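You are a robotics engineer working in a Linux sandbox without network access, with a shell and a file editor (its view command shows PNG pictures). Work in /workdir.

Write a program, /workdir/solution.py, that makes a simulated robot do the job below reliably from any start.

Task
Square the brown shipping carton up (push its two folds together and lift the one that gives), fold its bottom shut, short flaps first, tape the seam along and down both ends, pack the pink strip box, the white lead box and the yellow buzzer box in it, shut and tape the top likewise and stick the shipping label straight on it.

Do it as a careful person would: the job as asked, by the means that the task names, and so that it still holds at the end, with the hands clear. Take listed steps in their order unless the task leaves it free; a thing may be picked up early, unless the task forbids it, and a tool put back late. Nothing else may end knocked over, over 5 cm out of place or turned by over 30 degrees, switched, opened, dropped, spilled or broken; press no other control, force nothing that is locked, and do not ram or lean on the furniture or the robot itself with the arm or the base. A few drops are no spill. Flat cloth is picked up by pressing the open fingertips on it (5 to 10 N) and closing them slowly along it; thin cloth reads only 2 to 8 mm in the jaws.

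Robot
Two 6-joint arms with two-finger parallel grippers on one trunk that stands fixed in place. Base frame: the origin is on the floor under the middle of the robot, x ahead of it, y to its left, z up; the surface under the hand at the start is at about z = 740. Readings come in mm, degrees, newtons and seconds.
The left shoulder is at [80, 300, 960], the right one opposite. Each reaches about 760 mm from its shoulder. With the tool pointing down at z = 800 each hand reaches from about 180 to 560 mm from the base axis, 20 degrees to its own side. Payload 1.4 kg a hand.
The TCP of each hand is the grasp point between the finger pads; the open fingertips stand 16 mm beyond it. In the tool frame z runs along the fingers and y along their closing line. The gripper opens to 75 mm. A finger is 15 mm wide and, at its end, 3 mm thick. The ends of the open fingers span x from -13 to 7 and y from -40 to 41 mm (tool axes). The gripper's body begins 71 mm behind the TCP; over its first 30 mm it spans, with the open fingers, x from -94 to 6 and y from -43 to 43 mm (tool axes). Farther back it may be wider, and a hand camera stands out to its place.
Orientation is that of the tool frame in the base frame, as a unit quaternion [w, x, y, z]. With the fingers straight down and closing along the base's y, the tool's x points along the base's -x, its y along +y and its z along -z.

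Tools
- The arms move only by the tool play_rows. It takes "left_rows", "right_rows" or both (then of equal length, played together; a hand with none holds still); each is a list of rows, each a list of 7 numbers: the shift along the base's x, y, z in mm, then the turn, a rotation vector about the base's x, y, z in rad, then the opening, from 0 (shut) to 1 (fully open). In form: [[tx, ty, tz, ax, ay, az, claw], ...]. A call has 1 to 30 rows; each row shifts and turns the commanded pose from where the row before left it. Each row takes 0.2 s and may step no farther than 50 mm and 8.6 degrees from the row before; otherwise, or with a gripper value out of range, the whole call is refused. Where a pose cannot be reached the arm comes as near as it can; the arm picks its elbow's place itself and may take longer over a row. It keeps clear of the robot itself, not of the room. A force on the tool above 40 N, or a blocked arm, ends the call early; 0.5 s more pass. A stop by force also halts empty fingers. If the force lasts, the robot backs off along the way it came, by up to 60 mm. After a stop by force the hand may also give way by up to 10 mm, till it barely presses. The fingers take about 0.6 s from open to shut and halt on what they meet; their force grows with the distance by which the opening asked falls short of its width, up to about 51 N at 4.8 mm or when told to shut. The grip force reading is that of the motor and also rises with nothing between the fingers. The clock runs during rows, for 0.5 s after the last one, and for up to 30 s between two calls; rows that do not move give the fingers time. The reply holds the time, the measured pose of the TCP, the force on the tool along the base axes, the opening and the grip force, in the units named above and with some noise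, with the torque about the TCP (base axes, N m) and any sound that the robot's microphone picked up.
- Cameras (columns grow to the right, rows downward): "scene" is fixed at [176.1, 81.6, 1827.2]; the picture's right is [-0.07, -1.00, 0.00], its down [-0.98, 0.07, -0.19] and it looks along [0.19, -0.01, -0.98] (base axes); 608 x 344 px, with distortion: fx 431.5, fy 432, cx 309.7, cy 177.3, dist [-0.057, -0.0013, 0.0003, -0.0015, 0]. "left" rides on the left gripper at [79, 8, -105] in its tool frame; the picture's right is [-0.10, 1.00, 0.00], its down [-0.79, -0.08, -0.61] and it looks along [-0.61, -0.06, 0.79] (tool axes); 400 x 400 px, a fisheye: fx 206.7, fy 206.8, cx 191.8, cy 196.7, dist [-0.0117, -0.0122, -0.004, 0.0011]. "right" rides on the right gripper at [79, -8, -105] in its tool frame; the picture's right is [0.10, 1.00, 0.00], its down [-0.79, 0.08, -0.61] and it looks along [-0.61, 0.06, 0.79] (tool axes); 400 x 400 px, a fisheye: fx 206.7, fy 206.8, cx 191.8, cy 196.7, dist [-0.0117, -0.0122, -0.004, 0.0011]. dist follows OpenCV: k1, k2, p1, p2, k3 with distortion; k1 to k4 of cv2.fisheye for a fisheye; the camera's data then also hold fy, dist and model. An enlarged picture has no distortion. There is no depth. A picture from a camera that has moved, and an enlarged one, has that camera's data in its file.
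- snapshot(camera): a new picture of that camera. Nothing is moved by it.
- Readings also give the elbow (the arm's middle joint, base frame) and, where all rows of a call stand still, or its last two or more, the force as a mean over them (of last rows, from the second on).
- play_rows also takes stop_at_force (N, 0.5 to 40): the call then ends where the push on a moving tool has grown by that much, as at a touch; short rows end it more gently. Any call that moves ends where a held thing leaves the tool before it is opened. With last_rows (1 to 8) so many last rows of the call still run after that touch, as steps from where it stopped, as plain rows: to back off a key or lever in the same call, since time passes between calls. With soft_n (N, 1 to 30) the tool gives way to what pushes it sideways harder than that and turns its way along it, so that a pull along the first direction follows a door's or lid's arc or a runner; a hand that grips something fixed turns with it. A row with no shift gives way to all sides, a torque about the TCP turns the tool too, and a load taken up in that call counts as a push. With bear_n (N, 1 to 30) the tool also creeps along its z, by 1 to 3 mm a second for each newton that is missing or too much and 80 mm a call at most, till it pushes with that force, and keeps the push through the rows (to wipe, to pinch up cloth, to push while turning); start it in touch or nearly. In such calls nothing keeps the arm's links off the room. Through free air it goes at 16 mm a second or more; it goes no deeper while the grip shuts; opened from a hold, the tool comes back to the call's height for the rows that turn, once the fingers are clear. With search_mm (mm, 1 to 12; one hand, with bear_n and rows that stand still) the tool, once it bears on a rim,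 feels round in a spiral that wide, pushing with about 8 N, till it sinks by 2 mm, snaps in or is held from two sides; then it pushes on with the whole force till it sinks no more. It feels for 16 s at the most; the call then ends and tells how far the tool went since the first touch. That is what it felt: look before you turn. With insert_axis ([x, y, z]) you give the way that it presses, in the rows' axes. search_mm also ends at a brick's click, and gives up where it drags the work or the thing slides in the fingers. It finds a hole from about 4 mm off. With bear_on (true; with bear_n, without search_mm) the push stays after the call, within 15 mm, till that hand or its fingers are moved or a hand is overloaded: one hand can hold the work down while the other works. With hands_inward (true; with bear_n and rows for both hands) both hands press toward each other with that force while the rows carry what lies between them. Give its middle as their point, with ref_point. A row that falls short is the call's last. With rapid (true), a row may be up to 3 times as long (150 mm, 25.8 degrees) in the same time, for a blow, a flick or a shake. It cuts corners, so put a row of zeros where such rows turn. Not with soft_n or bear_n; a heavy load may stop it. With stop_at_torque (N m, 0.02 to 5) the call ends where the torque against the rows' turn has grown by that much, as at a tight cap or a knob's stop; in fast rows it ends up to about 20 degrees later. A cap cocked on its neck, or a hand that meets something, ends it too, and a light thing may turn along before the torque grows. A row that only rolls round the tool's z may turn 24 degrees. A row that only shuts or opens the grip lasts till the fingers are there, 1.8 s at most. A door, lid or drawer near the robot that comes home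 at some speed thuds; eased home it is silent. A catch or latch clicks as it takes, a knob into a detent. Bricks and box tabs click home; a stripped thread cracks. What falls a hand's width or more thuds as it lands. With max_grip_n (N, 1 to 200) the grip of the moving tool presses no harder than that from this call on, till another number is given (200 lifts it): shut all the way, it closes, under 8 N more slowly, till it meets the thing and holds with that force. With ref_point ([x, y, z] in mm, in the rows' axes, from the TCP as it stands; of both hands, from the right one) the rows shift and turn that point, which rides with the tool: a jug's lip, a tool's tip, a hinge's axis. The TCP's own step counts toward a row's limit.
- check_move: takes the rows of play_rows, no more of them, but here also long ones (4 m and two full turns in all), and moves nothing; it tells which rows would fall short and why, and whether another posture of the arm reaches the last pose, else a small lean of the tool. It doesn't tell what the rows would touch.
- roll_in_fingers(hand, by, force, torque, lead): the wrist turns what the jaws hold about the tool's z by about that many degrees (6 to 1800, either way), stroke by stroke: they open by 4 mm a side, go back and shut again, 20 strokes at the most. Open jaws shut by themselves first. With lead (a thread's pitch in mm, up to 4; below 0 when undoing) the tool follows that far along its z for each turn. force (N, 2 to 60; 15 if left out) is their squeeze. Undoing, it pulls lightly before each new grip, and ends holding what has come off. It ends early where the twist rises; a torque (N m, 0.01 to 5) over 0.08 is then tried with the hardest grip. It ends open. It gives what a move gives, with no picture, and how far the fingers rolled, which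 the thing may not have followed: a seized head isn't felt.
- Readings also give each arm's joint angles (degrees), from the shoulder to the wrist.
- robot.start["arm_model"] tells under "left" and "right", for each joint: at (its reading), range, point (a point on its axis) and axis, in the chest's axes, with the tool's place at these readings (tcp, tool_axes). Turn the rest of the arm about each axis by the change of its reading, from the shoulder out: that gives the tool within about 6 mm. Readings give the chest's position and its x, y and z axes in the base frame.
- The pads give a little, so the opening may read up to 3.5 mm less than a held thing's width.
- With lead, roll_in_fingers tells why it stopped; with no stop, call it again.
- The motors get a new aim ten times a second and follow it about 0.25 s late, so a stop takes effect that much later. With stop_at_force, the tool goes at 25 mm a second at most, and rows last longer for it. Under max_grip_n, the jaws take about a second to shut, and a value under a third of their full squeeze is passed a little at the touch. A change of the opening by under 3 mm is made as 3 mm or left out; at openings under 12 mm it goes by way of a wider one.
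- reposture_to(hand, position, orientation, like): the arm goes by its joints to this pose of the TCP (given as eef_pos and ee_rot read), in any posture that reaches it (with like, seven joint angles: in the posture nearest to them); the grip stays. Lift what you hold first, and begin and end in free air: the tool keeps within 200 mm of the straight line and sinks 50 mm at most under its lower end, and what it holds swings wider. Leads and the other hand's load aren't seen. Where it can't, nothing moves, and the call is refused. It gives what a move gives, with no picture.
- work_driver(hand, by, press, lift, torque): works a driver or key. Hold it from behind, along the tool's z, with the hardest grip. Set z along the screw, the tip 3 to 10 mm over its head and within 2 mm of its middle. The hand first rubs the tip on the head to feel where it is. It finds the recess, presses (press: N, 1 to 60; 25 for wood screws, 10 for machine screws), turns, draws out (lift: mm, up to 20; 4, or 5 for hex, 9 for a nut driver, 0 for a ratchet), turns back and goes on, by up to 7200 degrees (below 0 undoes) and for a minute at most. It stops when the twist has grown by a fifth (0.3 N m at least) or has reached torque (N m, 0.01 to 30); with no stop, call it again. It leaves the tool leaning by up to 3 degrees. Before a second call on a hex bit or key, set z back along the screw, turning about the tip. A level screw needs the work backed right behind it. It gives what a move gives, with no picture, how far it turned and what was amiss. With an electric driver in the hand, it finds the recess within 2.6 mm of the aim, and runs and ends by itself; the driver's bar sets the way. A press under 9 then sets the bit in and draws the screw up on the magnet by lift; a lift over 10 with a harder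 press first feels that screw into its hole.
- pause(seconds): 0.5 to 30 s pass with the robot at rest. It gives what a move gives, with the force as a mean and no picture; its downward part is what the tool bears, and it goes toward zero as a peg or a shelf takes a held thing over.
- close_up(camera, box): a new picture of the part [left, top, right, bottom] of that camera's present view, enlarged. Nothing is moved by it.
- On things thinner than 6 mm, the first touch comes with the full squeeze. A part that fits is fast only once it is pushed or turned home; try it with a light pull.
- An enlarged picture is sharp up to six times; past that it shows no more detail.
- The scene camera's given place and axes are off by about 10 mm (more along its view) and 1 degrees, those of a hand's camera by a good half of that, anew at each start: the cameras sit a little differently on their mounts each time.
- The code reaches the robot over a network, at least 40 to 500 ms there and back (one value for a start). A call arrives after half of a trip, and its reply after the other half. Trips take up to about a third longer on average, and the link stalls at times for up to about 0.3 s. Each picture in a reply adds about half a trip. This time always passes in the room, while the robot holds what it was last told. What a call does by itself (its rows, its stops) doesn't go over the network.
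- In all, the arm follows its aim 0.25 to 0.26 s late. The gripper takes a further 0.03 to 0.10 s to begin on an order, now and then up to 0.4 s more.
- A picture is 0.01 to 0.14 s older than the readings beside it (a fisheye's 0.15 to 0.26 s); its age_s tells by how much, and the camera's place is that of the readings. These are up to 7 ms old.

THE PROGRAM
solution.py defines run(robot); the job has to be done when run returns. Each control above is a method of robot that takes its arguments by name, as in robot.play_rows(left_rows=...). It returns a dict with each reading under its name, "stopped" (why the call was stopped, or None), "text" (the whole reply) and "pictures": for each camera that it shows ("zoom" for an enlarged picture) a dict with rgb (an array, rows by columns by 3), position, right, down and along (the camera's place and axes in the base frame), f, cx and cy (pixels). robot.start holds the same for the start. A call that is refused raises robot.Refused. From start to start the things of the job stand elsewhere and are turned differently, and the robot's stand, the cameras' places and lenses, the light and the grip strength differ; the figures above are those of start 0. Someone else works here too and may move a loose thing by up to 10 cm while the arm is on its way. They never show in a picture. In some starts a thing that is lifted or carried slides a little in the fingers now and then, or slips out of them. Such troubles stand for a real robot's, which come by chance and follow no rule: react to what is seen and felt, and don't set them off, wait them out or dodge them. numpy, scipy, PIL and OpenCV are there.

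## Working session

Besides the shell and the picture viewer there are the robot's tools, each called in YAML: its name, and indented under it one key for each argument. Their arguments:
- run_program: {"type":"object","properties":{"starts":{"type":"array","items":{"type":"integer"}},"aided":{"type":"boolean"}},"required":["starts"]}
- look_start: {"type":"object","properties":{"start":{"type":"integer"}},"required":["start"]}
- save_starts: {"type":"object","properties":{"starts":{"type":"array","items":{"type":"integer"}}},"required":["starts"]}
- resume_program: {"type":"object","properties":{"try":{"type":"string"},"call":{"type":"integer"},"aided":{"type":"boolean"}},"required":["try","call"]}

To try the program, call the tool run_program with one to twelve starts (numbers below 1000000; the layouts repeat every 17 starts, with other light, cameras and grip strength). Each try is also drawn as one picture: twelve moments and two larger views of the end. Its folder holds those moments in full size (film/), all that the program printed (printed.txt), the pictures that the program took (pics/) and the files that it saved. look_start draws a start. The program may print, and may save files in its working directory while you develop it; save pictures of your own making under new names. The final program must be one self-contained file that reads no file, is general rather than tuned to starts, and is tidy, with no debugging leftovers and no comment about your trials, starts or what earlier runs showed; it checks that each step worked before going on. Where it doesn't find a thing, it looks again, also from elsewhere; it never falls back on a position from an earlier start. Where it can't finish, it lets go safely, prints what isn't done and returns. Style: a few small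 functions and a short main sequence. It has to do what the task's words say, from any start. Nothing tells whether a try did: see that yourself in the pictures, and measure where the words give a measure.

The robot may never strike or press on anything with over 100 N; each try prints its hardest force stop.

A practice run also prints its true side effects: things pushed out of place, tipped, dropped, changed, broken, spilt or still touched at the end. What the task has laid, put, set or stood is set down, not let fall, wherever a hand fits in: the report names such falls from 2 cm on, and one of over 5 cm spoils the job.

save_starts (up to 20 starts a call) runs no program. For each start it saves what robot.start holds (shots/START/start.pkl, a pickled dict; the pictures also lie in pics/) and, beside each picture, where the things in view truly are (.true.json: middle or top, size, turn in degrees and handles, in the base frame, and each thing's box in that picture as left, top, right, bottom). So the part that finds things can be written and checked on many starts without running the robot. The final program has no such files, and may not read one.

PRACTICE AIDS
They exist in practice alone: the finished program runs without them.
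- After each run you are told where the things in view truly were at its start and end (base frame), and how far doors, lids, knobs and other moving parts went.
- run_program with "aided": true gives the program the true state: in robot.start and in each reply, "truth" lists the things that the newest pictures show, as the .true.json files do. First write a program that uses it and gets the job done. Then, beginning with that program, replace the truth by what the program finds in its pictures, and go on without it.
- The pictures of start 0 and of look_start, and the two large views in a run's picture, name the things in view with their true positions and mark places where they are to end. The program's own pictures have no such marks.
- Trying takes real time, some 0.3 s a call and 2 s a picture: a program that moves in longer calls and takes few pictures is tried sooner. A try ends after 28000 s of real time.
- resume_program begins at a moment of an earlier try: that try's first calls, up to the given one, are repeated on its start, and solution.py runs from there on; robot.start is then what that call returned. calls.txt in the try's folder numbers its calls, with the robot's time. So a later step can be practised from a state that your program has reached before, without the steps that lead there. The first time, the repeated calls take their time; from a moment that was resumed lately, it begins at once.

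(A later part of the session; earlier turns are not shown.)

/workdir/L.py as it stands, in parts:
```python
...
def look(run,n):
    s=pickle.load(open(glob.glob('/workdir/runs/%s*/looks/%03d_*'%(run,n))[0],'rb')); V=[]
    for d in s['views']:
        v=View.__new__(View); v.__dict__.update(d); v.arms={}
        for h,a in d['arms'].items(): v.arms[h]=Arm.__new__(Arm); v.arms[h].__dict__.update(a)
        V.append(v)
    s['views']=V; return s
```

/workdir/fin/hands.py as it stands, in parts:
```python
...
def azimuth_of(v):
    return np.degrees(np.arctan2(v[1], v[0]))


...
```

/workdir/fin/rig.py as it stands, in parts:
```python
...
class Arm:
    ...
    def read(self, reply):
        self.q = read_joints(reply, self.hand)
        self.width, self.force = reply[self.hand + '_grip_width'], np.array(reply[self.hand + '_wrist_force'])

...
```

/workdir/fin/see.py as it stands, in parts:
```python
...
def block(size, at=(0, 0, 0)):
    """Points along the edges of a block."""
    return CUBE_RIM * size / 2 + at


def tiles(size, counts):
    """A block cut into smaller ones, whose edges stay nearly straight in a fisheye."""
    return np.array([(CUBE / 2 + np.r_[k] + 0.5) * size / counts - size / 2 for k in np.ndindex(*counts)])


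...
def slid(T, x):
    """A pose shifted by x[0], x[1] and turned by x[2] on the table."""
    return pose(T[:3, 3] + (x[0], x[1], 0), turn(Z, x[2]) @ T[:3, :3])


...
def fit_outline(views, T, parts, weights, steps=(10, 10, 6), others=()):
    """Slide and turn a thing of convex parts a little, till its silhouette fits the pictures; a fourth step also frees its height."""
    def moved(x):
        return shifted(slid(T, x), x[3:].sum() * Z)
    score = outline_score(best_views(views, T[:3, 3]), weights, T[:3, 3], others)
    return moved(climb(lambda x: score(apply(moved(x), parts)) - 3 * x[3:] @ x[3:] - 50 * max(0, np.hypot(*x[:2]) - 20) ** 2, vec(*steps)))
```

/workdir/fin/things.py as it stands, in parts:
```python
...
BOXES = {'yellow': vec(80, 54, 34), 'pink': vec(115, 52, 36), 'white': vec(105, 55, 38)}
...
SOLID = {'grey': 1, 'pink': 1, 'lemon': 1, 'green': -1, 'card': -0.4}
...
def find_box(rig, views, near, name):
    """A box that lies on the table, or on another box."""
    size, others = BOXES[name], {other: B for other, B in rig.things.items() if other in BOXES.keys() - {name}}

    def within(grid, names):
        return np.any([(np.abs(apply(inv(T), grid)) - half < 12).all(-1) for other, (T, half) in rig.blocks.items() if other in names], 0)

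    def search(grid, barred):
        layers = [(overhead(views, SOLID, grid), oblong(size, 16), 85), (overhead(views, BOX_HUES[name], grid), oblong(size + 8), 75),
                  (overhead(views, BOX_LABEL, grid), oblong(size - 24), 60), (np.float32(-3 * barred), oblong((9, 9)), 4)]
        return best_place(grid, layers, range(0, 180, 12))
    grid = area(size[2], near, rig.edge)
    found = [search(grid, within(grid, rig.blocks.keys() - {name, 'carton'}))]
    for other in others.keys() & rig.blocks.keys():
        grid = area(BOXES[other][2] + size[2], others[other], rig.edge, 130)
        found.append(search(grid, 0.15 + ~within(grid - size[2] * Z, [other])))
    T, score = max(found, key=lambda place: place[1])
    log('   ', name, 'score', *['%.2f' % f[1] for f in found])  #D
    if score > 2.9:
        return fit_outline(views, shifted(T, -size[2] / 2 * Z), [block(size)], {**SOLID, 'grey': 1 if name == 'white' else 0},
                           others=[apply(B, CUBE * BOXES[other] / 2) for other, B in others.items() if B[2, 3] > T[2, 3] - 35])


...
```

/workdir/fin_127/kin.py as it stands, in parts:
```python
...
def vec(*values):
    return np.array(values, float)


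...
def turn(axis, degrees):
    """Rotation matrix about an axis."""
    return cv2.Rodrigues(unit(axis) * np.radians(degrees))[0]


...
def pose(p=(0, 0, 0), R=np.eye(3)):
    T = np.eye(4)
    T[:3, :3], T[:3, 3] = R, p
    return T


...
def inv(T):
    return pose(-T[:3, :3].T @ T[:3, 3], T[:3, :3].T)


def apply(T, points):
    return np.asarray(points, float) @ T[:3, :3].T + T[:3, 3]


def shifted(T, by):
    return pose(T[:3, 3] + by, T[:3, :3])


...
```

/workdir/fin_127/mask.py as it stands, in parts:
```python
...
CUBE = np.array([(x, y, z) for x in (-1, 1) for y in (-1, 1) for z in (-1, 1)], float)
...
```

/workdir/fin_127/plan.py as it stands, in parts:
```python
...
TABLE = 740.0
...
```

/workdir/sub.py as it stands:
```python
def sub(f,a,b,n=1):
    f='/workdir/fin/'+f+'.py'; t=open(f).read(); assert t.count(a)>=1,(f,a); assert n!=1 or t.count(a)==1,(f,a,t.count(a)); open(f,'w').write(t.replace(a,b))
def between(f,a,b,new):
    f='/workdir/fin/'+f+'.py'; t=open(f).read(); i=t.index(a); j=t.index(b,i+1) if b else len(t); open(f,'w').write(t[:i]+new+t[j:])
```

View /workdir/pics/m.png

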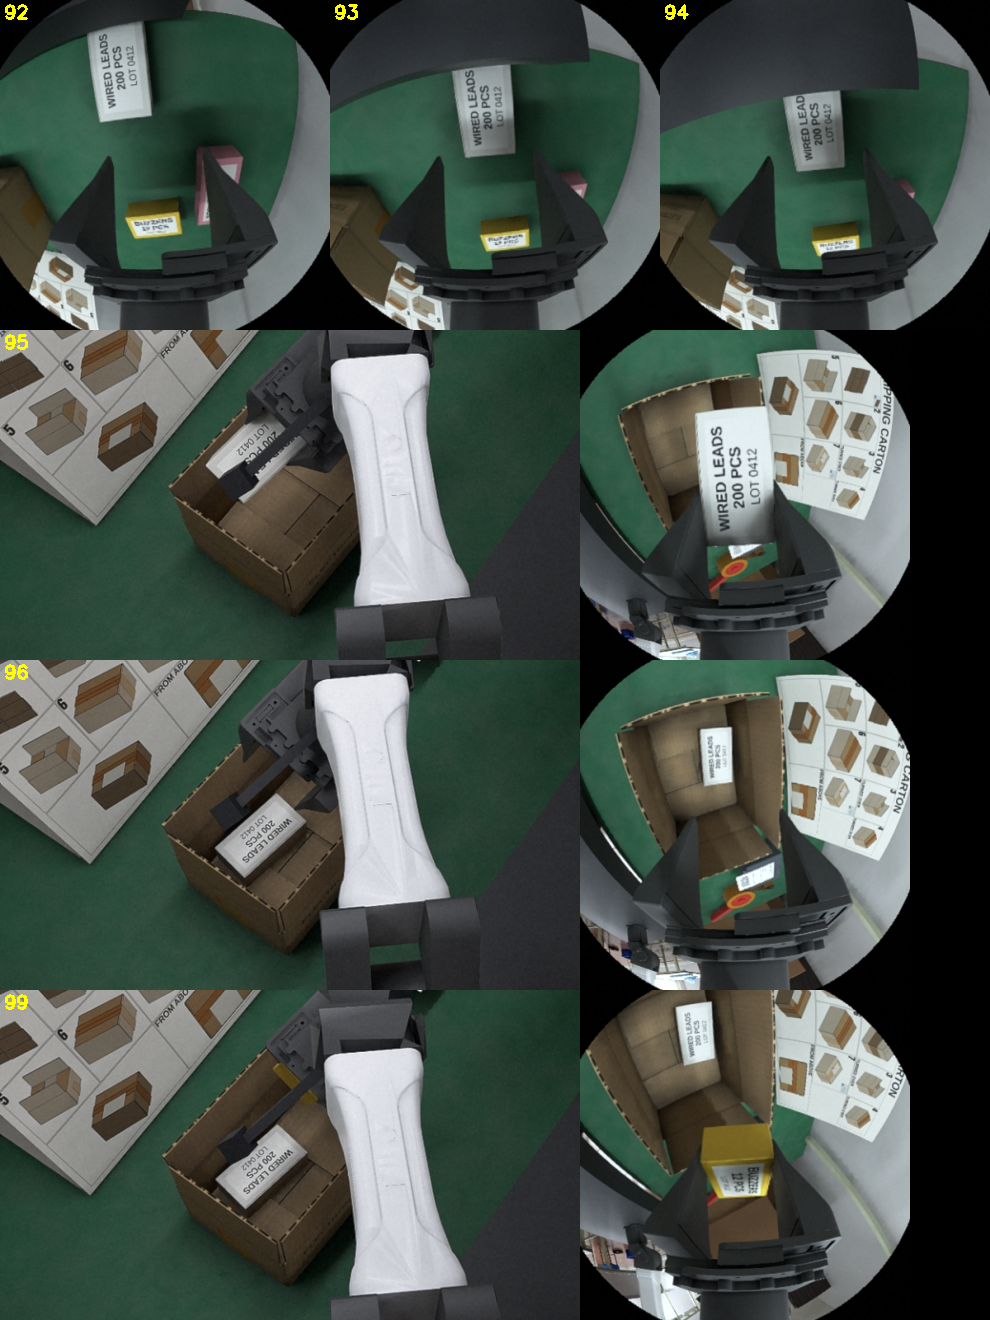

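```bash
cd /workdir && for f in runs/13[0289]_start*/log.txt; do grep "boxes" $f | tail -1 | grep -o "\(white\|yello\|pink \) \[[^]]*\] [-0-9]*" | sort | tr '\n' ' '; echo; done | grep . ; cat fin/plan.py | head -45; sed -n 1,75p fin/kin.py
```

```text
pink  [ -4. -35. -78.] 94 white [-57.  37. -77.] 94 yello [ 57.  37. -79.] -85 
pink  [ -1. -36. -78.] -89 white [-51.  40. -77.] 90 yello [ 55.  40. -79.] -86 
pink  [ -3. -38. -78.] 94 white [-58.  36. -77.] 95 yello [ 54.  38. -79.] -85 
pink  [ -6. -39. -78.] -89 white [-54.  37. -77.] -88 yello [ 52.  39. -79.] 91 
pink  [ -1. -41. -78.] -92 white [-52.  33. -77.] 94 yello [ 59.  36. -79.] 89 
pink  [ -1. -36. -78.] -90 white [-53.  38. -77.] 91 yello [ 62.  37. -79.] 93 
pink  [  3. -36. -78.] -89 white [-54.  37. -77.] -88 yello [ 58.  41. -79.] -87 
pink  [  1. -36. -78.] -93 white [-50.  35. -77.] 87 yello [ 59.  41. -79.] -91 
pink  [  2. -31. -78.] -89 white [-55.  38. -77.] 92 yello [ 60.  43. -79.] -87 
pink  [ -2. -32. -78.] 88 white [-53.  40. -77.] 89 yello [ 58.  41. -79.] -90 
pink  [ -1. -33. -78.] -92 white [-57.  38. -77.] -91 yello [ 51.  42. -79.] -92 
pink  [  6. -35. -78.] 92 white [-51.  37. -77.] 95 yello [ 59.  36. -79.] -85 
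pink  [ -4. -34. -78.] -90 white [-56.  46. -77.] 87 yello [ 55.  40. -79.] -93 
pink  [ -2. -38. -78.] -89 white [-53.  35. -77.] 91 yello [ 56.  40. -79.] 91 
pink  [ -1. -37. -78.] -83 white [-58.  36. -77.] 99 yello [ 55.  41. -79.] -83 
pink  [  1. -36. -78.] -93 white [-58.  37. -77.] 89 yello [ 57.  41. -79.] -91 
pink  [ -1. -37. -78.] 90 white [-56.  36. -77.] -90 yello [ 63.  44. -79.] 90 
pink  [ -1. -35. -78.] 87 white [-47.  37. -77.] -90 yello [ 63.  38. -79.] 91 
pink  [  1. -37. -78.] 91 white [-56.  37. -77.] -90 yello [ 60.  40. -79.] -88 
pink  [ -2. -37. -78.] -85 white [-55.  38. -77.] -87 yello [ 55.  38. -79.] 96 
pink  [  0. -35. -78.] 89 white [-50.  38. -77.] 89 yello [ 60.  43. -79.] -88 
pink  [ -3. -38. -78.] 92 white [-58.  35. -77.] 92 yello [ 51.  39. -79.] -86 
pink  [ -2. -36. -78.] -87 white [-54.  38. -77.] 94 yello [ 56.  40. -79.] -88 
pink  [ -4. -39. -78.] 93 white [-57.  37. -77.] 91 yello [ 55.  42. -79.] -89 
pink  [  2. -35. -78.] -89 white [-56.  39. -77.] 91 yello [ 58.  41. -79.] 95 
pink  [  2. -34. -78.] -95 white [-55.  39. -77.] 86 yello [ 58.  38. -79.] -97 
pink  [ -1. -33. -78.] 90 white [-48.  38. -77.] -90 yello [ 57.  37. -79.] 89 
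pink  [ -1. -35. -78.] -90 white [-54.  38. -77.] 91 yello [ 56.  43. -79.] -89 
pink  [ -3. -41. -78.] -86 white [-51.  35. -77.] -89 yello [ 60.  33. -79.] 94 
pink  [-443.  -37.  -85.] 179 white [-20.  38. -77.] 82 yello [-352.   21.  -86.] 95 
pink  [  2. -28. -78.] -91 white [-53.  43. -77.] -92 yello [ 57.  39. -79.] -88 
pink  [ -4. -35. -78.] 93 white [-57.  36. -77.] 95 yello [ 50.  39. -79.] -87 
from kin import *

TABLE = 740.0
FIXED = [(pose((0, 0, TABLE - 200)), (2000, 2000, 200)), (pose((0, 0, 672)), (182, 480, 200)),
         (pose((60, 300, 900)), (62, 62, 85)), (pose((60, -300, 900)), (62, 62, 85)), (pose((-40, 0, 1300)), (40, 70, 500))]


def balls(hand, q, width, held=()):
    """Spheres (x, y, z, radius) that cover the hand, the forearm and what the hand holds."""
    T, points, _ = chain(hand, q)
    finger = [(-3, 2, 9, 8), (-7, 6, -12, 13), (-10, 12, -38, 17), (-38, 10, -45, 15), (-10, 24, -72, 20), (-72, 16, -72, 20)]
    own = [(x, s * (y + width / 2), z, r) for x, y, z, r in finger for s in (1, -1)]
    own += [(x, y, -86, 21) for x in (-9, -44, -79) for y in (-28, 28)]
    own += [(79, 8 * SIDE[hand], -105, 22), (38, 0, -118, 14), (-44, 0, -130, 38), (-85, 0, -125, 26)]
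    own = np.array(own + list(held), float)
    own[:, :3] = apply(T, own[:, :3])
    arm = [np.r_[points[4], 40]] + [np.r_[points[3] + s * (points[2] - points[3]), 40] for s in (0, 0.25, 0.5, 0.75, 1)]
    return np.vstack([own, arm])


def whole_arm(hand, T, width, held=()):
    """Spheres that also cover the upper arm, for the other arm to keep clear of."""
    q = joints_for(hand, T)[0]
    points = chain(hand, q)[1]
    return np.vstack([balls(hand, q, width, held)] + [np.r_[points[1] + s * (points[2] - points[1]), 40] for s in (0, 0.25, 0.5, 0.75)])


def clearance(spheres, blocks, others=None):
    """Least distance of spheres from blocks (pose, half sizes) and from other spheres."""
    least = np.inf
    for T, half in blocks:
        d = np.abs((spheres[:, :3] - T[:3, 3]) @ T[:3, :3]) - half
        least = min(least, (np.linalg.norm(d.clip(0), axis=1) + d.max(1).clip(None, 0) - spheres[:, 3]).min())
    if others is not None:
        apart = np.linalg.norm(spheres[:, None, :3] - others[:, :3], axis=2) - spheres[:, 3:] - others[:, 3]
        least = min(least, apart.min() - 10)
    return least


def plan_path(start, goal, shape, room, want=22.0):
    """Joint angles from start to goal that keep shape(q) clear by room(spheres), with as few bends as needed."""
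    ends = [(shape(q), room(shape(q))) for q in (start, goal)]

    def steps(a, b):
        return np.linspace(a, b, int(np.abs(b - a).max() / 3) + 2)[1:]
import copy
import itertools
import re
from collections import namedtuple
from contextlib import suppress
from functools import partial
import numpy as np
import cv2
from scipy.ndimage import gaussian_filter1d
from scipy.optimize import minimize
from scipy.sparse import coo_matrix
from scipy.sparse.csgraph import connected_components
from scipy.spatial.distance import cdist
from scipy.spatial.transform import Rotation

X, Y, Z = np.eye(3)
SIDE = {'left': 1, 'right': -1}
DOWN = np.diag([-1.0, 1.0, -1.0])
JOINT_LOW = np.array([-140, -88, 16, -88, -88, -118.0])
JOINT_HIGH = np.array([140, 118, 175, 88, 88, 118.0])
WRIST_IN_TOOL = np.array([-44.0, 0.0, -166.3])
UPPER_ARM, FOREARM, FOREARM_BEND, WRIST_LINK = 264.0, 252.25, np.radians(13.77), 74.0


def vec(*values):
    return np.array(values, float)


def unit(v):
    return np.asarray(v, float) / np.linalg.norm(v)


def units(rows):
    return rows / np.maximum(np.linalg.norm(rows, axis=-1, keepdims=True), 1e-9)


def turn(axis, degrees):
    """Rotation matrix about an axis."""
    return cv2.Rodrigues(unit(axis) * np.radians(degrees))[0]


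def rotvec(R):
    return Rotation.from_matrix(R).as_rotvec()


def pose(p=(0, 0, 0), R=np.eye(3)):
    T = np.eye(4)
    T[:3, :3], T[:3, 3] = R, p
    return T


def nudge(x):
    """Pose from a shift in mm and a rotation vector in degrees."""
    return pose(x[:3], cv2.Rodrigues(np.radians(x[3:6]))[0])


def inv(T):
    return pose(-T[:3, :3].T @ T[:3, 3], T[:3, :3].T)


def apply(T, points):
    return np.asarray(points, float) @ T[:3, :3].T + T[:3, 3]


def shifted(T, by):
    return pose(T[:3, 3] + by, T[:3, :3])


def about(point, axis, degrees):
    """Motion that turns about a line through a point."""
    R = turn(axis, degrees)
    return pose(point - R @ point, R)


def axes(z, x=None, y=None):
```

```bash
cd /workdir && cat L.py; ls runs/*/looks/*_white.pkl | wc -l; cat > /tmp/wb.py <<'E'
import os,glob
os.environ['MODS']='kin cam plan rig mask cal see things carton hands track world handle fold job'; exec(open('/workdir/L.py').read())
def log(*a): pass
size=BOXES['white']; rows=[]
for f in sorted(glob.glob('/workdir/runs/*/looks/*_white.pkl')):
    run=f.split('/')[3]; n=int(os.path.basename(f)[:3]); d=look(run,n); V=d['views']
    T={t['name']:t for v in V for t in v.truth or []}
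    if 'white lead box' not in T or d['found'] is None: continue
    tr=d['G']@pose(T['white lead box']['centre'],turn(Z,T['white lead box']['yaw']))
    oth=[apply(d['G']@pose(t['centre'],turn(Z,t['yaw'])),CUBE*BOXES[k.split()[0]]/2) for k,t in T.items() if k.split()[0] in('pink','yellow')]
    edge=float(re.search(r'edge (\d+)',open('/workdir/runs/%s/log.txt'%run).read())[1])
    st=slid(tr,(-5,3,3)); o=[]
    floor=list(apply(pose((edge-50,tr[1,3],TABLE)),tiles(vec(100,300,0),(1,5,1))))
    for w,ex in (({**SOLID,'grey':1},[]),({**SOLID,'grey':0,'white':1},[]),({**SOLID,'grey':0.3,'white':0.7},[]),({**SOLID,'grey':0.3,'white':0.7},floor)):
        F=fit_outline(V,st,[block(size)],w,others=oth+ex); e=apply(inv(tr),F[:3,3]); o+=[e[0],e[1],(azimuth_of(F[:3,0])-azimuth_of(tr[:3,0])+90)%180-90]
    rows.append(o)
    if np.abs(o).max()>5: print(run,n,''.join(v.camera[0] for v in V),'x-edge %.0f'%(tr[0,3]-edge),np.round(o,0))
R=np.array(rows); print(len(R)); print(np.sqrt((R**2).mean(0)).round(1)); print(np.abs(R).max(0).round(1))
E
python3 /tmp/wb.py
```

```text
import sys,pickle,glob,json,os,time,re,types
def log(*a): print(*a)
for _f in os.environ.get('MODS','kin cam plan rig mask cal see things carton hands').split():
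    if os.path.exists('/workdir/fin/%s.py'%_f): exec(compile(re.sub(r'^from [a-z]+ import \*$','',open('/workdir/fin/%s.py'%_f).read(),flags=re.M),'/workdir/fin/%s.py'%_f,'exec'))
np.set_printoptions(precision=2,suppress=True,linewidth=200)
_l=open('/workdir/lib.py').read(); exec(_l[_l.index('def lastrun'):_l.index('HP=')]); exec(_l[_l.index('def load'):])
def layout(n):
    T={}
    for f in glob.glob('/workdir/shots/%d/pics/*.true.json'%(n%17)):
        for t in json.load(open(f))['things']: T[t['name']]=t
    return T
def things(V): return {t['name']:t for v in V for t in v.truth or []}
def fake_rig(V):
    r=Rig.__new__(Rig); r.arms={h:copy.copy(a) for h,a in V[0].arms.items()}; r.scene_shift=np.eye(4); r.blocks={}
    r.robot=types.SimpleNamespace(start={'pictures':{'scene':{'position':next(v for v in V if v.camera=='scene').given[:3,3]}}}); return r
def calviews(d):
    V=load(d+'/cal.pkl'); Ts,P,errs,sh=pickle.load(open(d+'/fit.pkl','rb')); rig=fake_rig(V); rig.scene_shift=sh
    for v in V:
        for h,a in v.arms.items(): a.offset,a.mount=errs[h]
        rig.correct(v)
    G=pose(R=turn(Z,(errs['left'][0][0]+errs['right'][0][0])/2))
    return V,P,G
CAL=sorted(glob.glob('/workdir/runs/09[89]_*')+['/workdir/runs/097_start%d'%n for n in (1,5,8)],key=lambda d:int(d.split('start')[1]))
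def look(run,n):
    s=pickle.load(open(glob.glob('/workdir/runs/%s*/looks/%03d_*'%(run,n))[0],'rb')); V=[]
    for d in s['views']:
        v=View.__new__(View); v.__dict__.update(d); v.arms={}
        for h,a in d['arms'].items(): v.arms[h]=Arm.__new__(Arm); v.arms[h].__dict__.update(a)
        V.append(v)
    s['views']=V; return s
86
132_start125 2 sl x-edge 98 [ 4.  1. -0.  6.  0. -0.  5.  0. -0.  5.  0. -0.]Traceback (most recent call last):
  File "/tmp/wb.py", line 11, in <module>
    edge=float(re.search(r'edge (\d+)',open('/workdir/runs/%s/log.txt'%run).read())[1])
               ~~~~~~~~~~~~~~~~~~~~~~~~~~~~~~~~~~~~~~~~~~~~~~~~~~~~~~~~~~~~~~~~~~~~^^^
TypeError: 'NoneType' object is not subscriptable
```

```bash
cd /workdir && sed -i "s/    edge=float.*/    m=re.search(r'edge (\\\\d+)',open('\/workdir\/runs\/%s\/log.txt'%run).read())\n    if not m: continue\n    edge=float(m[1])/" /tmp/wb.py && python3 /tmp/wb.py
```

```text
132_start125 2 sl x-edge 98 [ 4.  1. -0.  6.  0. -0.  5.  0. -0.  5.  0. -0.]
139_start151 93 l x-edge 47 [24.  1. -0. -1.  1. -1. -0.  1. -1. -1.  1. -0.]
139_start151 94 l x-edge 47 [25.  1. -0. -0.  1. -0.  0.  1. -0. -0.  1. -0.]
74
[4.3 1.6 0.4 1.6 1.8 0.5 1.6 1.7 0.5 1.6 1.7 0.5]
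[24.5  4.2  1.7  5.6  4.3  2.2  5.4  4.1  2.   5.4  4.1  2. ]
```

```bash
cd /workdir && python3 - <<'E'
from sub import *
sub('things',"""        return fit_outline(views, shifted(T, -size[2] / 2 * Z), [block(size)], {**SOLID, 'grey': 1 if name == 'white' else 0},
""","""        pale = {'grey': 0.3, 'white': 0.7} if name == 'white' else {'grey': 0}
        return fit_outline(views, shifted(T, -size[2] / 2 * Z), [block(size)], {**SOLID, **pale},
""")
E
cat fin/fold.py
```

```text
from handle import *

BOTTOM_UP, UPRIGHT = TABLE + 178, TABLE + 103


def lip_hover(S):
    return lip_tool(S, 8, -28) @ pose((16, 0, -12))


def squaring_poses(S):
    carton = Carton(S, walls=2)
    folds, square = fold_tools(under(carton), 0, 13, (10, 14)), carton.changed(walls=87).S @ pose(-50 * X)
    return {'left': [folds['left'], lip_hover(square), lip_hover(square @ pose(-18 * X)), lip_tool(square, 22)], 'right': [folds['right'], shifted(folds['right'], -18 * X)]}


def pressing_tools(F, spots, up=0):
    """Both hands on their spots on the flat carton whose middle is F."""
    places = {hand: apply(F, spot + up * Z) for hand, spot in spots.items()}
    return {hand: natural(hand, p, np.interp(np.linalg.norm(p - arm_base(hand)), (480, 600), (5, 24))) for hand, p in places.items()}


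def draw_flat(rig):
    """Press on the flat carton with both hands and draw it to where it can be squared up."""
    S, will_do = site(rig, flat_carton(seam_frame(400, -35, TABLE, 5)), squaring_poses, (0, -3, 7, -7, 14))
    goal = S @ inv(FLAT_OPENING)
    for _ in range(6):
        T, rise = flat_middle(rig.carton), 150 * np.sin(np.radians(rig.carton.angles['walls']))
        if will_do(T @ FLAT_OPENING):
            return
        far, angle = gap(T, goal)
        step = blend(T, goal, min(1, 45 / max(angle, 1)))
        across = turn(Z, azimuth_of(step[:3, :3] @ T[0, :3]) / -2) @ Y
        outward = np.clip(295 - T[0, 3] + 95 * abs(across[0]), 0, 60)
        spots = {hand: apply(inv(T), T[:3, 3] + SIDE[hand] * 95 * across + outward * X) + 4.5 * Z for hand in SIDE}
        reach(rig, lambda S: pressing_tools(flat_middle(rig.carton), spots, 50 + rise), 0, 'walls')
        T = flat_middle(rig.carton)
        rig.move(pressing_tools(T, spots, 10))
        rig.settle(*SIDE)
        rig.move(pressing_tools(T, spots), push=dict.fromkeys(SIDE, -6 * Z), speed=15)
        note_carton(rig, flat_carton(step))
        for s in np.r_[np.linspace(0.15, 1, 3 + int(far / 50)), 1]:
            goals = pressing_tools(pose(blend(T, step, s)[:3, 3], blend(T, step, s * s)[:3, :3]), spots)
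            ahead = {hand: (apply(P, TIP) - apply(rig.arms[hand].at(), TIP)) * (1, 1, 0) for hand, P in goals.items()}
            pushes = {hand: 3.5 * way / max(8, np.linalg.norm(way)) - 6 * Z for hand, way in ahead.items()}
            rig.firm({hand: [P] for hand, P in goals.items()}, pushes, dict.fromkeys(SIDE, Z), speed=60)
        status(rig, 'drawn')  #D
        rig.relax(*SIDE)
        rig.move({hand: arm.at() for hand, arm in rig.arms.items()}, push=dict.fromkeys(SIDE, NONE))
        lift(rig, *SIDE, by=(50 + rise) * Z)
        see_carton(rig, 'walls')
    check((gap(flat_middle(rig.carton), goal) < vec(30, 12)).all(), 'the flat carton could not be drawn into place')


def span(rig):
    return np.linalg.norm(np.subtract(*(apply(arm.at(), TIP) for arm in rig.arms.values())))


def push_folds(rig, effort):
    """Stand a left finger behind one fold, push the other against it and lift that one as it gives."""
    left, right = rig.arms['left'], rig.arms['right']
    start = rig.carton.angles['walls'] * (rig.carton.angles['walls'] > 6)
    lean = choose(range(10, 26, 3), lambda a: 0.1 * a, lambda a: ease(rig, 'right', [fold_tools(under(rig.carton), 0, a, (0, out))['right'] for out in (14, -10)], solid(rig, 'carton'), 12), 14)[0]
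    log('lean', lean)  #D
    reach(rig, lambda S: fold_tools(under(rig.carton), start, lean, (12, 14), 50), {'left': 0, 'right': 0.16}, 'walls')
    F, u = under(rig.carton), rig.carton.S[:3, 0]

    def push_to(angle, force):
        rig.move(fold_tools(F, angle, lean), push={'left': force * u - 5 * Z, 'right': -force * turn(F[:3, 1], -0.33 * angle) @ u}, speed=40)
    rig.move(fold_tools(F, start, lean, (7, 11), 14), speed=70)
    rig.settle(*SIDE)
    rig.move(fold_tools(F, start, lean, (6, 10), 1.5), push={'left': -4 * Z, 'right': -1.5 * Z * (start == 0)}, speed=10)
    F = shifted(F, u * (apply(inv(F) @ left.at(), TIP)[0] + 115))
    rig.move(fold_tools(F, start, lean, (0, -4)), push={'left': 3 * u - 5 * Z, 'right': -4 * u - Z}, speed=12)
    status(rig, 'touch')  #D
    if (right.at() - right.aim)[:3, 3] @ u > 10:
        rig.move({'right': shifted(right.aim, 7 * Z)}, speed=10)
        status(rig, 'unstuck')  #D
    flat = span(rig)
    for angle, force in ((1, effort), (7, effort), (12, effort - 2), (18, 13), (25, 10), (45, 7), (70, 5), (86, 4)):
        if angle > start:
            push_to(angle, force)
            log('    span', angle, '%.0f' % (flat - span(rig)))  #D
        if angle == 45 and start == 0 and flat - span(rig) < 12:
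            push_to(20, 3)
            push_to(4, 1)
            break
    status(rig, 'squared')  #D
    rig.move({'left': left.aim, 'right': shifted(right.aim, -3 * Z)}, push={'left': -2 * Z, 'right': -0.5 * u - 6 * Z})
    rig.move({'left': shifted(left.aim, -45 * u)}, push={'left': -Z}, speed=50)
    status(rig, 'left off')  #D
    lift(rig, 'left', by=-15 * u + 70 * Z)
    see_carton(rig, 'walls', walls=86 if angle > 45 else 2)


def square_up(rig):
    """Square the lying carton; the right hand ends holding its walls upright."""
    for effort in (20, 24, 27, 27):
        draw_flat(rig)
        push_folds(rig, effort)
        if rig.carton.angles['walls'] > 70:
            return
        lift(rig, 'right', by=30 * rig.carton.S[:3, 0] + 50 * Z)
        see_carton(rig, 'walls')
    raise Failed('the carton did not square up')


def caught_flap(rig, hand):
    """Whether the shut jaws have the card between them; from then on its loss is noticed."""
    arm = rig.arms[hand]
    status(rig, 'flap', [hand])  #D
    arm.least_width = 1.0 * (arm.claw == 0 and 1.5 < arm.width < 6)
    return arm.least_width > 0


def stand_up(rig, goal, along, leaving={}):
    """Take the lying carton by a place along its upper flap and stand it on the goal, while the other hand may leave it."""
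    left = rig.arms['left']
    reach(rig, lambda S: {'left': lip_hover(far_wall_frame(rig.carton) @ pose(along * X))}, 0.8, *(['walls'] if leaving else []))
    check(rig.carton.angles['walls'] > 60, 'the carton has fallen flat again')
    S = far_wall_frame(rig.carton) @ pose(along * X)
    pivot = apply(S, (0, -79, -103 if rig.carton.angles['other'] else -178))

    def tilted(angle, off):
        edge = apply(S, (0, 77, 77))
        return shifted(lip_tool(S, off), apply(about(pivot, S[:3, 0], -angle), edge) - edge)
    rig.move({'left': [shifted(lip_tool(S, 10, 0), -12 * S[:3, 0]), lip_tool(S, 22)]}, speed=50)
    rig.settle('left')
    rig.move({'left': tilted(1, 11)}, {'left': 26 / 75}, speed=60)
    rig.move({'left': [tilted(8, 6), tilted(16, 2), tilted(24, 0)], **leaving}, {'left': 0}, dict.fromkeys(leaving, NONE), speed=160)
    check(caught_flap(rig, 'left'), 'the flap was not caught')
    note_carton(rig, by_far_wall(goal, **{**rig.carton.angles, **({'walls': 40} if leaving else {})}))
    if leaving:
        rig.move({'right': shifted(rig.arms['right'].aim, 90 * S[:3, 0] + 40 * S[:3, 2] - 20 * Z), 'left': shifted(left.aim, 25 * Z)})
    first, last = left.aim, hang_tool(goal @ pose(along * X))
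    rig.move({'left': [shifted(blend(first, last, s), (46 * np.sin(np.pi * s) + 24 * s) * Z) for s in np.linspace(0, 1, 7)[1:]]})
    rig.settle('left')
    rig.grip({'left': 0}, max_grip_n=3)
    rig.move({'left': last}, speed=25)
    rig.settle('left', tries=2)
    rig.grip({'left': 0}, max_grip_n=200)
    status(rig, 'stood', ['left'])  #D


def standing_site(rig):
    def poses(S):
        return {'left': [hang_tool(S @ pose(-50 * X)), flap_tool(S, 69)], 'right': [end_tool(S, 'right', (70, 81, 97), 42)]}
    return site(rig, Carton(seam_frame(385, -40, BOTTOM_UP)), poses)[0]


def erect(rig):
    """Square the flat carton and stand it on its top flaps."""
    if rig.carton.lies():
        clear_site(rig)
        square_up(rig)
        holding, u = rig.arms['right'].aim, rig.carton.S[:3, 0]
        stand_up(rig, standing_site(rig), -50, {'right': [shifted(holding, 30 * u + 40 * Z), shifted(holding, 70 * u + 50 * Z)]})
        see_carton(rig, 'walls')


def hand_over(rig):
    """The right hand takes the standing carton by its far flap, and the left one leaves it."""
    left, right = rig.arms['left'], rig.arms['right']
    reach(rig, lambda S: {'right': end_tool(far_wall_frame(rig.carton), 'right', (70, 81, 97), 42)}, 0.5, 'walls')
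    S = far_wall_frame(rig.carton)
    rig.move({'right': end_tool(S, 'right', (40, 81, 46), 42)}, speed=60)
    rig.settle('right')
    rig.move({'right': end_tool(S, 'right', (40, 77, 46), 42)}, {'right': 0}, rest=3)
    check(caught_flap(rig, 'right'), 'the carton was not handed over')
    if left.least_width:
        rig.grip({'left': 40 / 75})
        rig.move({'left': [shifted(left.aim, S[:3, :3] @ by) for by in ((-35, 0, 40), (-80, -15, 55), (-130, -40, 55))], 'right': right.aim}, push={'left': NONE, 'right': -2 * Z})
    see_carton(rig, 'walls')


def overbend(rig, angle):
    """Bend the corners of the held carton past square, so that they stay open."""
    S, walls = far_wall_frame(rig.carton), rig.carton.angles['walls']
    rig.travel('left', wall_tool(S, walls, 60, 40), 1)
    rig.move({'left': wall_tool(S, walls, 35), 'right': rig.arms['right'].aim}, push={'right': -2 * Z})
    rig.settle('left')
    rig.move({'left': [wall_tool(S, a) for a in np.linspace(walls, angle, 12)]}, push={'left': 3 * S[:3, 0]}, speed=60)
    rig.move({'left': end_tool(S, 'left', (185, -28, 10), 48)}, push={'left': NONE}, speed=70)
    note_carton(rig, by_far_wall(S, walls=88))
    rig.corners_bent = True


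def carry_carton(rig, hand, goal, *loose):
    """Move the standing carton by the far flap, which is in this hand."""
    S = far_wall_frame(rig.carton)
    held = inv(S) @ rig.arms[hand].aim
    note_carton(rig, by_far_wall(goal, **rig.carton.angles))
    rig.firm({hand: [blend(S, goal, s) @ held for s in (0.3, 0.6, 1, 1)]}, speed=60)
    rig.relax(hand)
    return see_carton(rig, *loose)


def true_walls(rig):
    """Bend the held carton's walls on, or draw its far wall back, till they stand nearly square."""
    for angle in (122, 128, 132, 134):
        if gap(far_wall_frame(rig.carton), standing_site(rig))[0] > 45:
            carry_carton(rig, 'right', standing_site(rig), 'walls')
        walls = rig.carton.angles['walls']
        if walls < 75 or not rig.corners_bent:
            overbend(rig, angle)
        elif walls > 93:
            square = rig.carton.changed(walls=86)
            by = (far_wall_frame(square) - far_wall_frame(rig.carton))[:3, 3]
            rig.move({'right': shifted(rig.arms['right'].aim, by)}, push={'right': NONE}, speed=30)
            rig.settle('right', tries=1)
            note_carton(rig, square)
        else:
            return
        see_carton(rig, 'walls')
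    check(72 < rig.carton.angles['walls'] < 97, 'the carton does not stay square')


def fold_short_flaps(rig, hands, aside=0):
    """Each hand pushes the short flap at its end in and down into the opening; tells whether they stay there."""
    reach(rig, lambda S: {hand: shifted(short_tool(far_wall_frame(rig.carton), hand, 0, aside), 12 * Z) for hand in hands}, 0, 'walls', *hands)
    S = far_wall_frame(rig.carton)
    way = {hand: [short_tool(S, hand, k, aside) for k in range(7)] for hand in hands}
    push = {hand: [S[:3, :3] @ turn(Y, SIDE[hand] * a) @ (SIDE[hand] * f, 0, 0) for f, a in ((4, 0), (5, 10), (4, 35), (3, 65), (3, 90), (3, 105))] for hand in hands}
    rig.move({hand: way[hand][0] for hand in hands})
    rig.settle(*hands)
    rig.move({hand: way[hand][1:4] for hand in hands}, push={hand: push[hand][:3] for hand in hands}, speed=22)
    short_by = max(-SIDE[hand] * apply(inv(S) @ rig.arms[hand].at(), TIP)[0] for hand in hands) - 70
    log('    short by %.0f' % short_by)  #D
    if short_by < 15:
        rig.move({hand: way[hand][4:] for hand in hands}, push={hand: push[hand][3:] for hand in hands}, speed=30)
        status(rig, 'short', hands)  #D
    away = ((75, 0, 25), (150, 10, 70)) if short_by < 15 else ((150, 30, 60),)
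    rig.move({hand: [end_tool(S, hand, p, 42) for p in away] for hand in hands}, push=dict.fromkeys(hands, NONE), speed=70)
    if short_by < 15:
        note_carton(rig, Carton(S, **{**rig.carton.angles, 'walls': 90, **dict.fromkeys(hands, 62)}))
    see_carton(rig, 'walls', *hands)
    return min(rig.carton.angles[hand] for hand in hands) > 42


def take_far_flap(rig):
    """Take the far flap with the left hand, leaning it out a little unless it is folded already."""
    for _ in range(3):
        if rig.arms['left'].least_width:
            return
        angle = rig.carton.angles['far'] if rig.carton.angles['far'] > 18 else -2
        S = reach(rig, lambda S: {'left': flap_tool(S, angle, 66, 140)}, 0.75, 'far')
        rig.move({'left': flap_tool(S, angle)}, speed=60)
        rig.settle('left')
        rig.grip({'left': 0})
        if not caught_flap(rig, 'left'):
            rig.move({'left': flap_tool(S, angle, 66, 140)}, {'left': 0.75})
    check(rig.arms['left'].least_width, 'the long flap was not caught')


def fold_held_flap(rig, hand):
    """Fold the short flap at a hand's end, pushing near the far corner so that the flap gives rather than the walls."""
    for aside in (18, 22, 22, 14):
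        if hand == 'left':
            true_walls(rig)
        if fold_short_flaps(rig, [hand], aside):
            return
    raise Failed('a short flap did not fold')


def fold_bottom_short_flaps(rig):
    """One hand holds the carton by its far flap while the other folds the short flap at its end."""
    if rig.carton.angles['left'] < 42:
        hand_over(rig)
        fold_held_flap(rig, 'left')
    take_far_flap(rig)
    if rig.arms['right'].least_width:
        rig.grip({'right': 0.8})
        rig.move({'right': [end_tool(rig.carton.S, 'right', p[:3], 42, p[3]) for p in ((70, 77, 80, 5), (120, 68, 92, 12), (160, 45, 85, 15))]}, push={'right': NONE})
    fold_held_flap(rig, 'right')


def fold_top_short_flaps(rig):
    check(any(fold_short_flaps(rig, SIDE) for _ in range(2)), 'a short flap did not fold')


def long_flap_poses(S):
    return {'left': [flap_tool(S, 0, 70, 155), flap_tool(S, 69), flap_tool(S, 66, 62, 150)],
            'right': [bridge_tool(S, (-62, -43, 2)), near_tool(S, -14, 60)]}


def press_short_flaps(rig, S, lean, force):
    """Press both short flaps level, while the far flap leans out so that it does not pinch them; tells whether they went down."""
    edge = turn(Y, min(rig.carton.angles['left'], 62)) @ (0, 0, 77)
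    rig.move({'right': [bridge_tool(S, (x, -43, max(60, edge[2] + 16))) for x in (-25, edge[0] - 132)], 'left': flap_tool(S, lean)}, push={'right': NONE})
    rig.settle('right')
    rig.move({'right': bridge_tool(S, (-62, -43, 2))}, push={'right': -force * Z}, speed=40)
    status(rig, 'bridge', ['right'])  #D
    above = rig.arms['right'].at()[2, 3] - rig.arms['right'].aim[2, 3]
    if above < -17:
        rig.move({'right': bridge_tool(S, (-22, -43, 12))}, push={'right': NONE})
    return -17 <= above < 11


def fold_far_flap(rig):
    """Fold the far flap, which is in the left hand, while the right one keeps the short flaps down."""
    S = rig.carton.S
    goal, will_do = site(rig, Carton(seam_frame(405, -55, S[2, 3]), **rig.carton.angles), long_flap_poses, (0, -5, -10))
    if not will_do(S):
        S = carry_carton(rig, 'left', goal)
    if rig.carton.angles['far'] < 30:
        S = reach(rig, lambda S: {'right': bridge_tool(S, (20, -34, 100))}, 0)
        check(any(press_short_flaps(rig, S, *way) for way in ((-4, 4), (-11, 7), (-16, 10))), 'the short flaps do not go down')
        rig.move({'left': [flap_tool(S, angle) for angle in (14, 27, 40)]}, push={'left': NONE}, spin=14)
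        rig.move({'right': [bridge_tool(S, (-50, -44, 40)), bridge_tool(S, (20, -44, 100))]}, push={'right': NONE})
    rig.move({'left': [flap_tool(S, angle) for angle in (52, 62, 69)]}, spin=14)
    status(rig, 'far', ['left'])  #D
    note_carton(rig, rig.carton.changed(far=68, left=89, right=89))


def push_near_flap(rig):
    """Push the near flap round its crease, as hard as it needs, while the left hand holds against it."""
    left, right = rig.arms['left'], rig.arms['right']
    S = reach(rig, lambda S: {'right': shifted(near_tool(S, -14, 60), 40 * Z)}, 1, 'far', 'near')
    check(rig.carton.angles['far'] > 45, 'the far long flap did not fold')
    rig.move({'right': near_tool(S, -14, 60)})
    rig.settle('right')
    rig.move({'right': near_tool(S, 0, 60)}, speed=40)
    held, angle, force = inv(left.at()) @ S, 0, 6
    left.point = apply(held, (-20, 25, 19))
    for _ in range(14):
        across, down = force * np.cos(np.radians(angle)), force * np.sin(np.radians(angle)) + 1.5
        rig.move({'right': near_tool(S, angle + 8, 60), 'left': left.aim}, push={'right': across * S[:3, 1] - down * Z, 'left': (2 - across) * S[:3, 1]}, speed=40)
        tip = apply(inv(left.at() @ held) @ right.at(), TIP) + 39 * Y
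        reached = np.degrees(np.arctan2(tip[1] + 5, tip[2]))
        log('    near', '%.0f %.0f' % (reached, force), tip)  #D
        angle, force = max(angle, reached), np.clip(force + 0.25 * (angle + 7 - reached), 4, 12)
        if angle > 52:
            break
    rig.move({'left': left.aim, 'right': near_tool(S, 62, 52)}, push={'left': NONE, 'right': 2 * S[:3, 1] - 8 * Z}, speed=40)
    left.point = TIP
    check(angle > 33, 'the near long flap did not fold')
    return see_carton(rig, 'far', near=65)


def long_flaps_beyond(rig, angle):
    return min(rig.carton.angles['near'], rig.carton.angles['far']) > angle


def fold_long_flaps(rig):
    """Fold the far flap over the short ones, push the near one after it and crease both."""
    if not long_flaps_beyond(rig, 30):
        take_far_flap(rig)
        fold_far_flap(rig)
        S = push_near_flap(rig)
        rig.grip({'left': 16 / 75})
        rig.move({'left': [flap_tool(S, 68, 58, 112), flap_tool(S, 66, 62, 150)]}, speed=40)
        rig.move({'right': end_tool(S, 'right', (-10, 0, 3), 34)}, {'right': 40 / 75}, {'right': -14 * Z}, speed=30, rest=3)
        rig.move({'right': [end_tool(S, 'right', p, 34) for p in ((0, 0, 40), (40, 0, 85))]}, push={'right': NONE})
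        see_carton(rig, 'far', 'near', near=46, far=46)
        check(all(30 < rig.carton.angles[flap] < 70 for flap in ('near', 'far')), 'the long flaps did not fold')


def slide_carton(rig, goal, will_do):
    """Take the standing carton between the open jaws by two opposite edges and slide it to the goal."""
    def corners(S, out=0, up=0):
        return {hand: shifted(corner_tool(S, hand, out, shy), up * Z) for hand in SIDE}

    def squeeze(S):
        return {hand: SIDE[hand] * 6 * S[:3, :3] @ unit((114, -79, 0)) for hand in SIDE}
    for _ in range(4):
        if will_do(rig.carton.S):
            return
        shy = choose((0, 0.5, 1), lambda s: 6 * s, lambda s: ease(rig, 'right', [corner_tool(S, 'right', 42, s) for S in (rig.carton.S, goal)], FIXED, 56))[0]
        log('shy', shy)  #D
        S = reach(rig, lambda S: corners(S, 42, 15), 0.75)
        rig.move(corners(S, 16))
        rig.settle(*SIDE)
        rig.move(corners(S), push=squeeze(S), speed=30)
        way = [blend(S, goal, s) for s in np.linspace(0, 1, 7)[1:]]
        note_carton(rig, Carton(goal, **rig.carton.angles))
        rig.move({hand: [corners(G)[hand] for G in way] for hand in SIDE}, push={hand: [squeeze(G)[hand] for G in way] for hand in SIDE}, speed=60)
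        rig.settle(*SIDE, within=3, tries=2)
        status(rig, 'slid')  #D
        rig.move({hand: [corners(goal, 16)[hand], corners(goal, 42, 15)[hand]] for hand in SIDE}, push=dict.fromkeys(SIDE, NONE), speed=60)
        see_carton(rig)
    check((gap(rig.carton.S, goal) < vec(35, 10)).all(), 'the carton could not be slid into place')
```

```bash
cd /workdir && sed -n 38,66p runs/139_start147/log.txt | cut -c1-190; echo; sed -n 36,62p runs/139_start151/log.txt | cut -c1-190
```

```text
   #7 t209 pink [482. 400.] -0 err [ 0.6 -1.2] -0.4 ['s', 'l']
parking yellow (0, 0, 0, 0) 10
     to (500, 310, 180) 10
    yellow score 4.65 -0.45 -0.14
   #8 t216 yellow [538. 154.] 59 err [-0.1  0.6] 0.2 ['s', 'l']
    arrived [-0.4 -0.5  1. ]
   grip t221 l at [540.3 155.2 773.1] err [ 0.5 -0.9  0.1] 0.9deg F [ 4.5 -2.4  5.6] w 52.8
    yellow score 4.67 -0.45 1.09
   #9 t236 yellow [499. 312.] 1 err [0.  1.8] 0.1 ['s', 'l']
site (-40, -60, 0) worth 10
   #10 t247 slr [312.2 -77.1 745.1] yaw 0.9 tip 0 w=1 n=0 f=0 l=0 r=0 fit 0.35 | off [-0.5  0.8] -0.3  tip 0
   drawn t255 l at [347.6   3.5 765.4] err [-5.2  1.7 -1.4] 1.5deg F [-4.5  1.4  6.9] w 0.0
   drawn t255 r at [ 361.6 -191.8  768. ] err [ 2.5 -1.   1.2] 0.8deg F [ 2.6 -0.3  5.7] w 0.0
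   #11 t259 slr [311.3 -98.6 744.6] yaw 6.6 tip 0 w=0 n=0 f=0 l=0 r=0 fit 0.30 | off [-0.2 -1.1] -0.0  tip 0
lean 13
   #12 t267 slr [311.  -96.1 746.7] yaw 6.8 tip 0 w=2 n=0 f=0 l=0 r=0 fit 0.32 | off [-0.6  1.5] 0.1  tip 0
STOP stopped in row 8 (right hand): the force on the tool passed its limit at 40 N (the readings are from after the stop); the commanded pose is now the measured one [] []
   touch t275 l at [306.4 114.8 753.8] err [0. 0. 0.] 0.0deg F [-0.2  0.1  0. ] w 0.0
   touch t275 r at [ 350.9 -294.7  758.3] err [0. 0. 0.] 0.0deg F [-1.   1.1  0.2] w 12.0
    span 1 138
    span 7 141
    span 12 139
    span 18 115
    span 25 95
    span 45 83
    span 70 105
    span 86 134
   squared t288 l at [318.6 102.7 761.4] err [ 10.1 -12.    6.4] 4.1deg F [ 0.3 -0.6  1.6] w 0.0
   squared t288 r at [ 328.  -132.9  909.1] err [-8.1  6.3  1.9] 3.2deg F [ 4.2 -1.5 -0.2] w 12.0

site (-60, 0, 0) worth 2
   #7 t200 slr [263.7 -29.8 746.2] yaw -30.5 tip 0 w=2 n=0 f=0 l=0 r=0 fit 0.20 | off [0.3 0.1] 0.1  tip 0
   drawn t211 l at [324.6  70.  768. ] err [2.  1.8 1.2] 1.3deg F [-0.7  1.6  8.3] w 0.0
   drawn t211 r at [ 376.  -121.2  769.8] err [-4.3 -5.4  3. ] 1.9deg F [-0.9  1.   8.1] w 0.0
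   #8 t214 slr [285.6 -31.2 747. ] yaw -2.7 tip 0 w=2 n=0 f=0 l=0 r=0 fit 0.35 | off [-0.6 -0.4] -0.3  tip 0
   #9 t221 slr [285.2 -30.3 746.6] yaw -2.8 tip 0 w=2 n=0 f=0 l=0 r=0 fit 0.33 | off [-1.   0.5] -0.4  tip 0
   drawn t228 l at [317.6  67.9 767.7] err [-12.1   6.4   0.9] 2.9deg F [-2.9  0.8  7.8] w 0.0
   drawn t228 r at [ 345.6 -129.3  769.7] err [3.3 1.8 2.9] 0.6deg F [-2.7 -0.8  8.3] w 0.0
   #10 t232 slr [284.1 -34.4 747. ] yaw 8.1 tip 0 w=2 n=0 f=0 l=0 r=0 fit 0.31 | off [-0.6  0.4] -0.3  tip 0
   #11 t238 slr [284.8 -34.  745.9] yaw 8.3 tip 0 w=1 n=0 f=0 l=0 r=0 fit 0.30 | off [0.2 0.8] -0.2  tip 0
   drawn t246 l at [337.2  64.6 768.2] err [-1.4  2.9  1.4] 0.8deg F [-3.1  3.8  8.4] w 0.0
   drawn t246 r at [ 328.6 -131.9  769.3] err [-4.7 -0.6  2.5] 1.0deg F [-0.2  2.   8.1] w 0.0
   #12 t249 slr [287.5 -34.1 746.6] yaw 4.0 tip 0 w=2 n=0 f=0 l=0 r=0 fit 0.31 | off [-0.3  0.6] -0.4  tip 0
lean 16
   #13 t257 slr [286.9 -33.1 748.1] yaw 4.5 tip 0 w=3 n=0 f=0 l=0 r=0 fit 0.35 | off [-0.8  1.8] 0.1  tip 0
STOP stopped in row 10 (right hand): the force on the tool passed its limit at 40 N (the readings are from after the stop); the commanded pose is now the measured one [] []
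   touch t266 l at [286.2 174.9 755.7] err [0. 0. 0.] 0.0deg F [ 0.6 -0.4 -0.2] w 0.0
   touch t266 r at [ 319.8 -230.9  759.9] err [0. 0. 0.] 0.0deg F [-0.3  0.9 -0.5] w 12.0
    span 1 26
    span 7 26
    span 12 28
    span 18 29
    span 25 30
    span 45 39
    span 70 81
    span 86 111
   squared t278 l at [308.1 169.2 755.6] err [14.9 -5.8  0.5] 3.4deg F [-0.5  1.5  3.4] w 0.0
```

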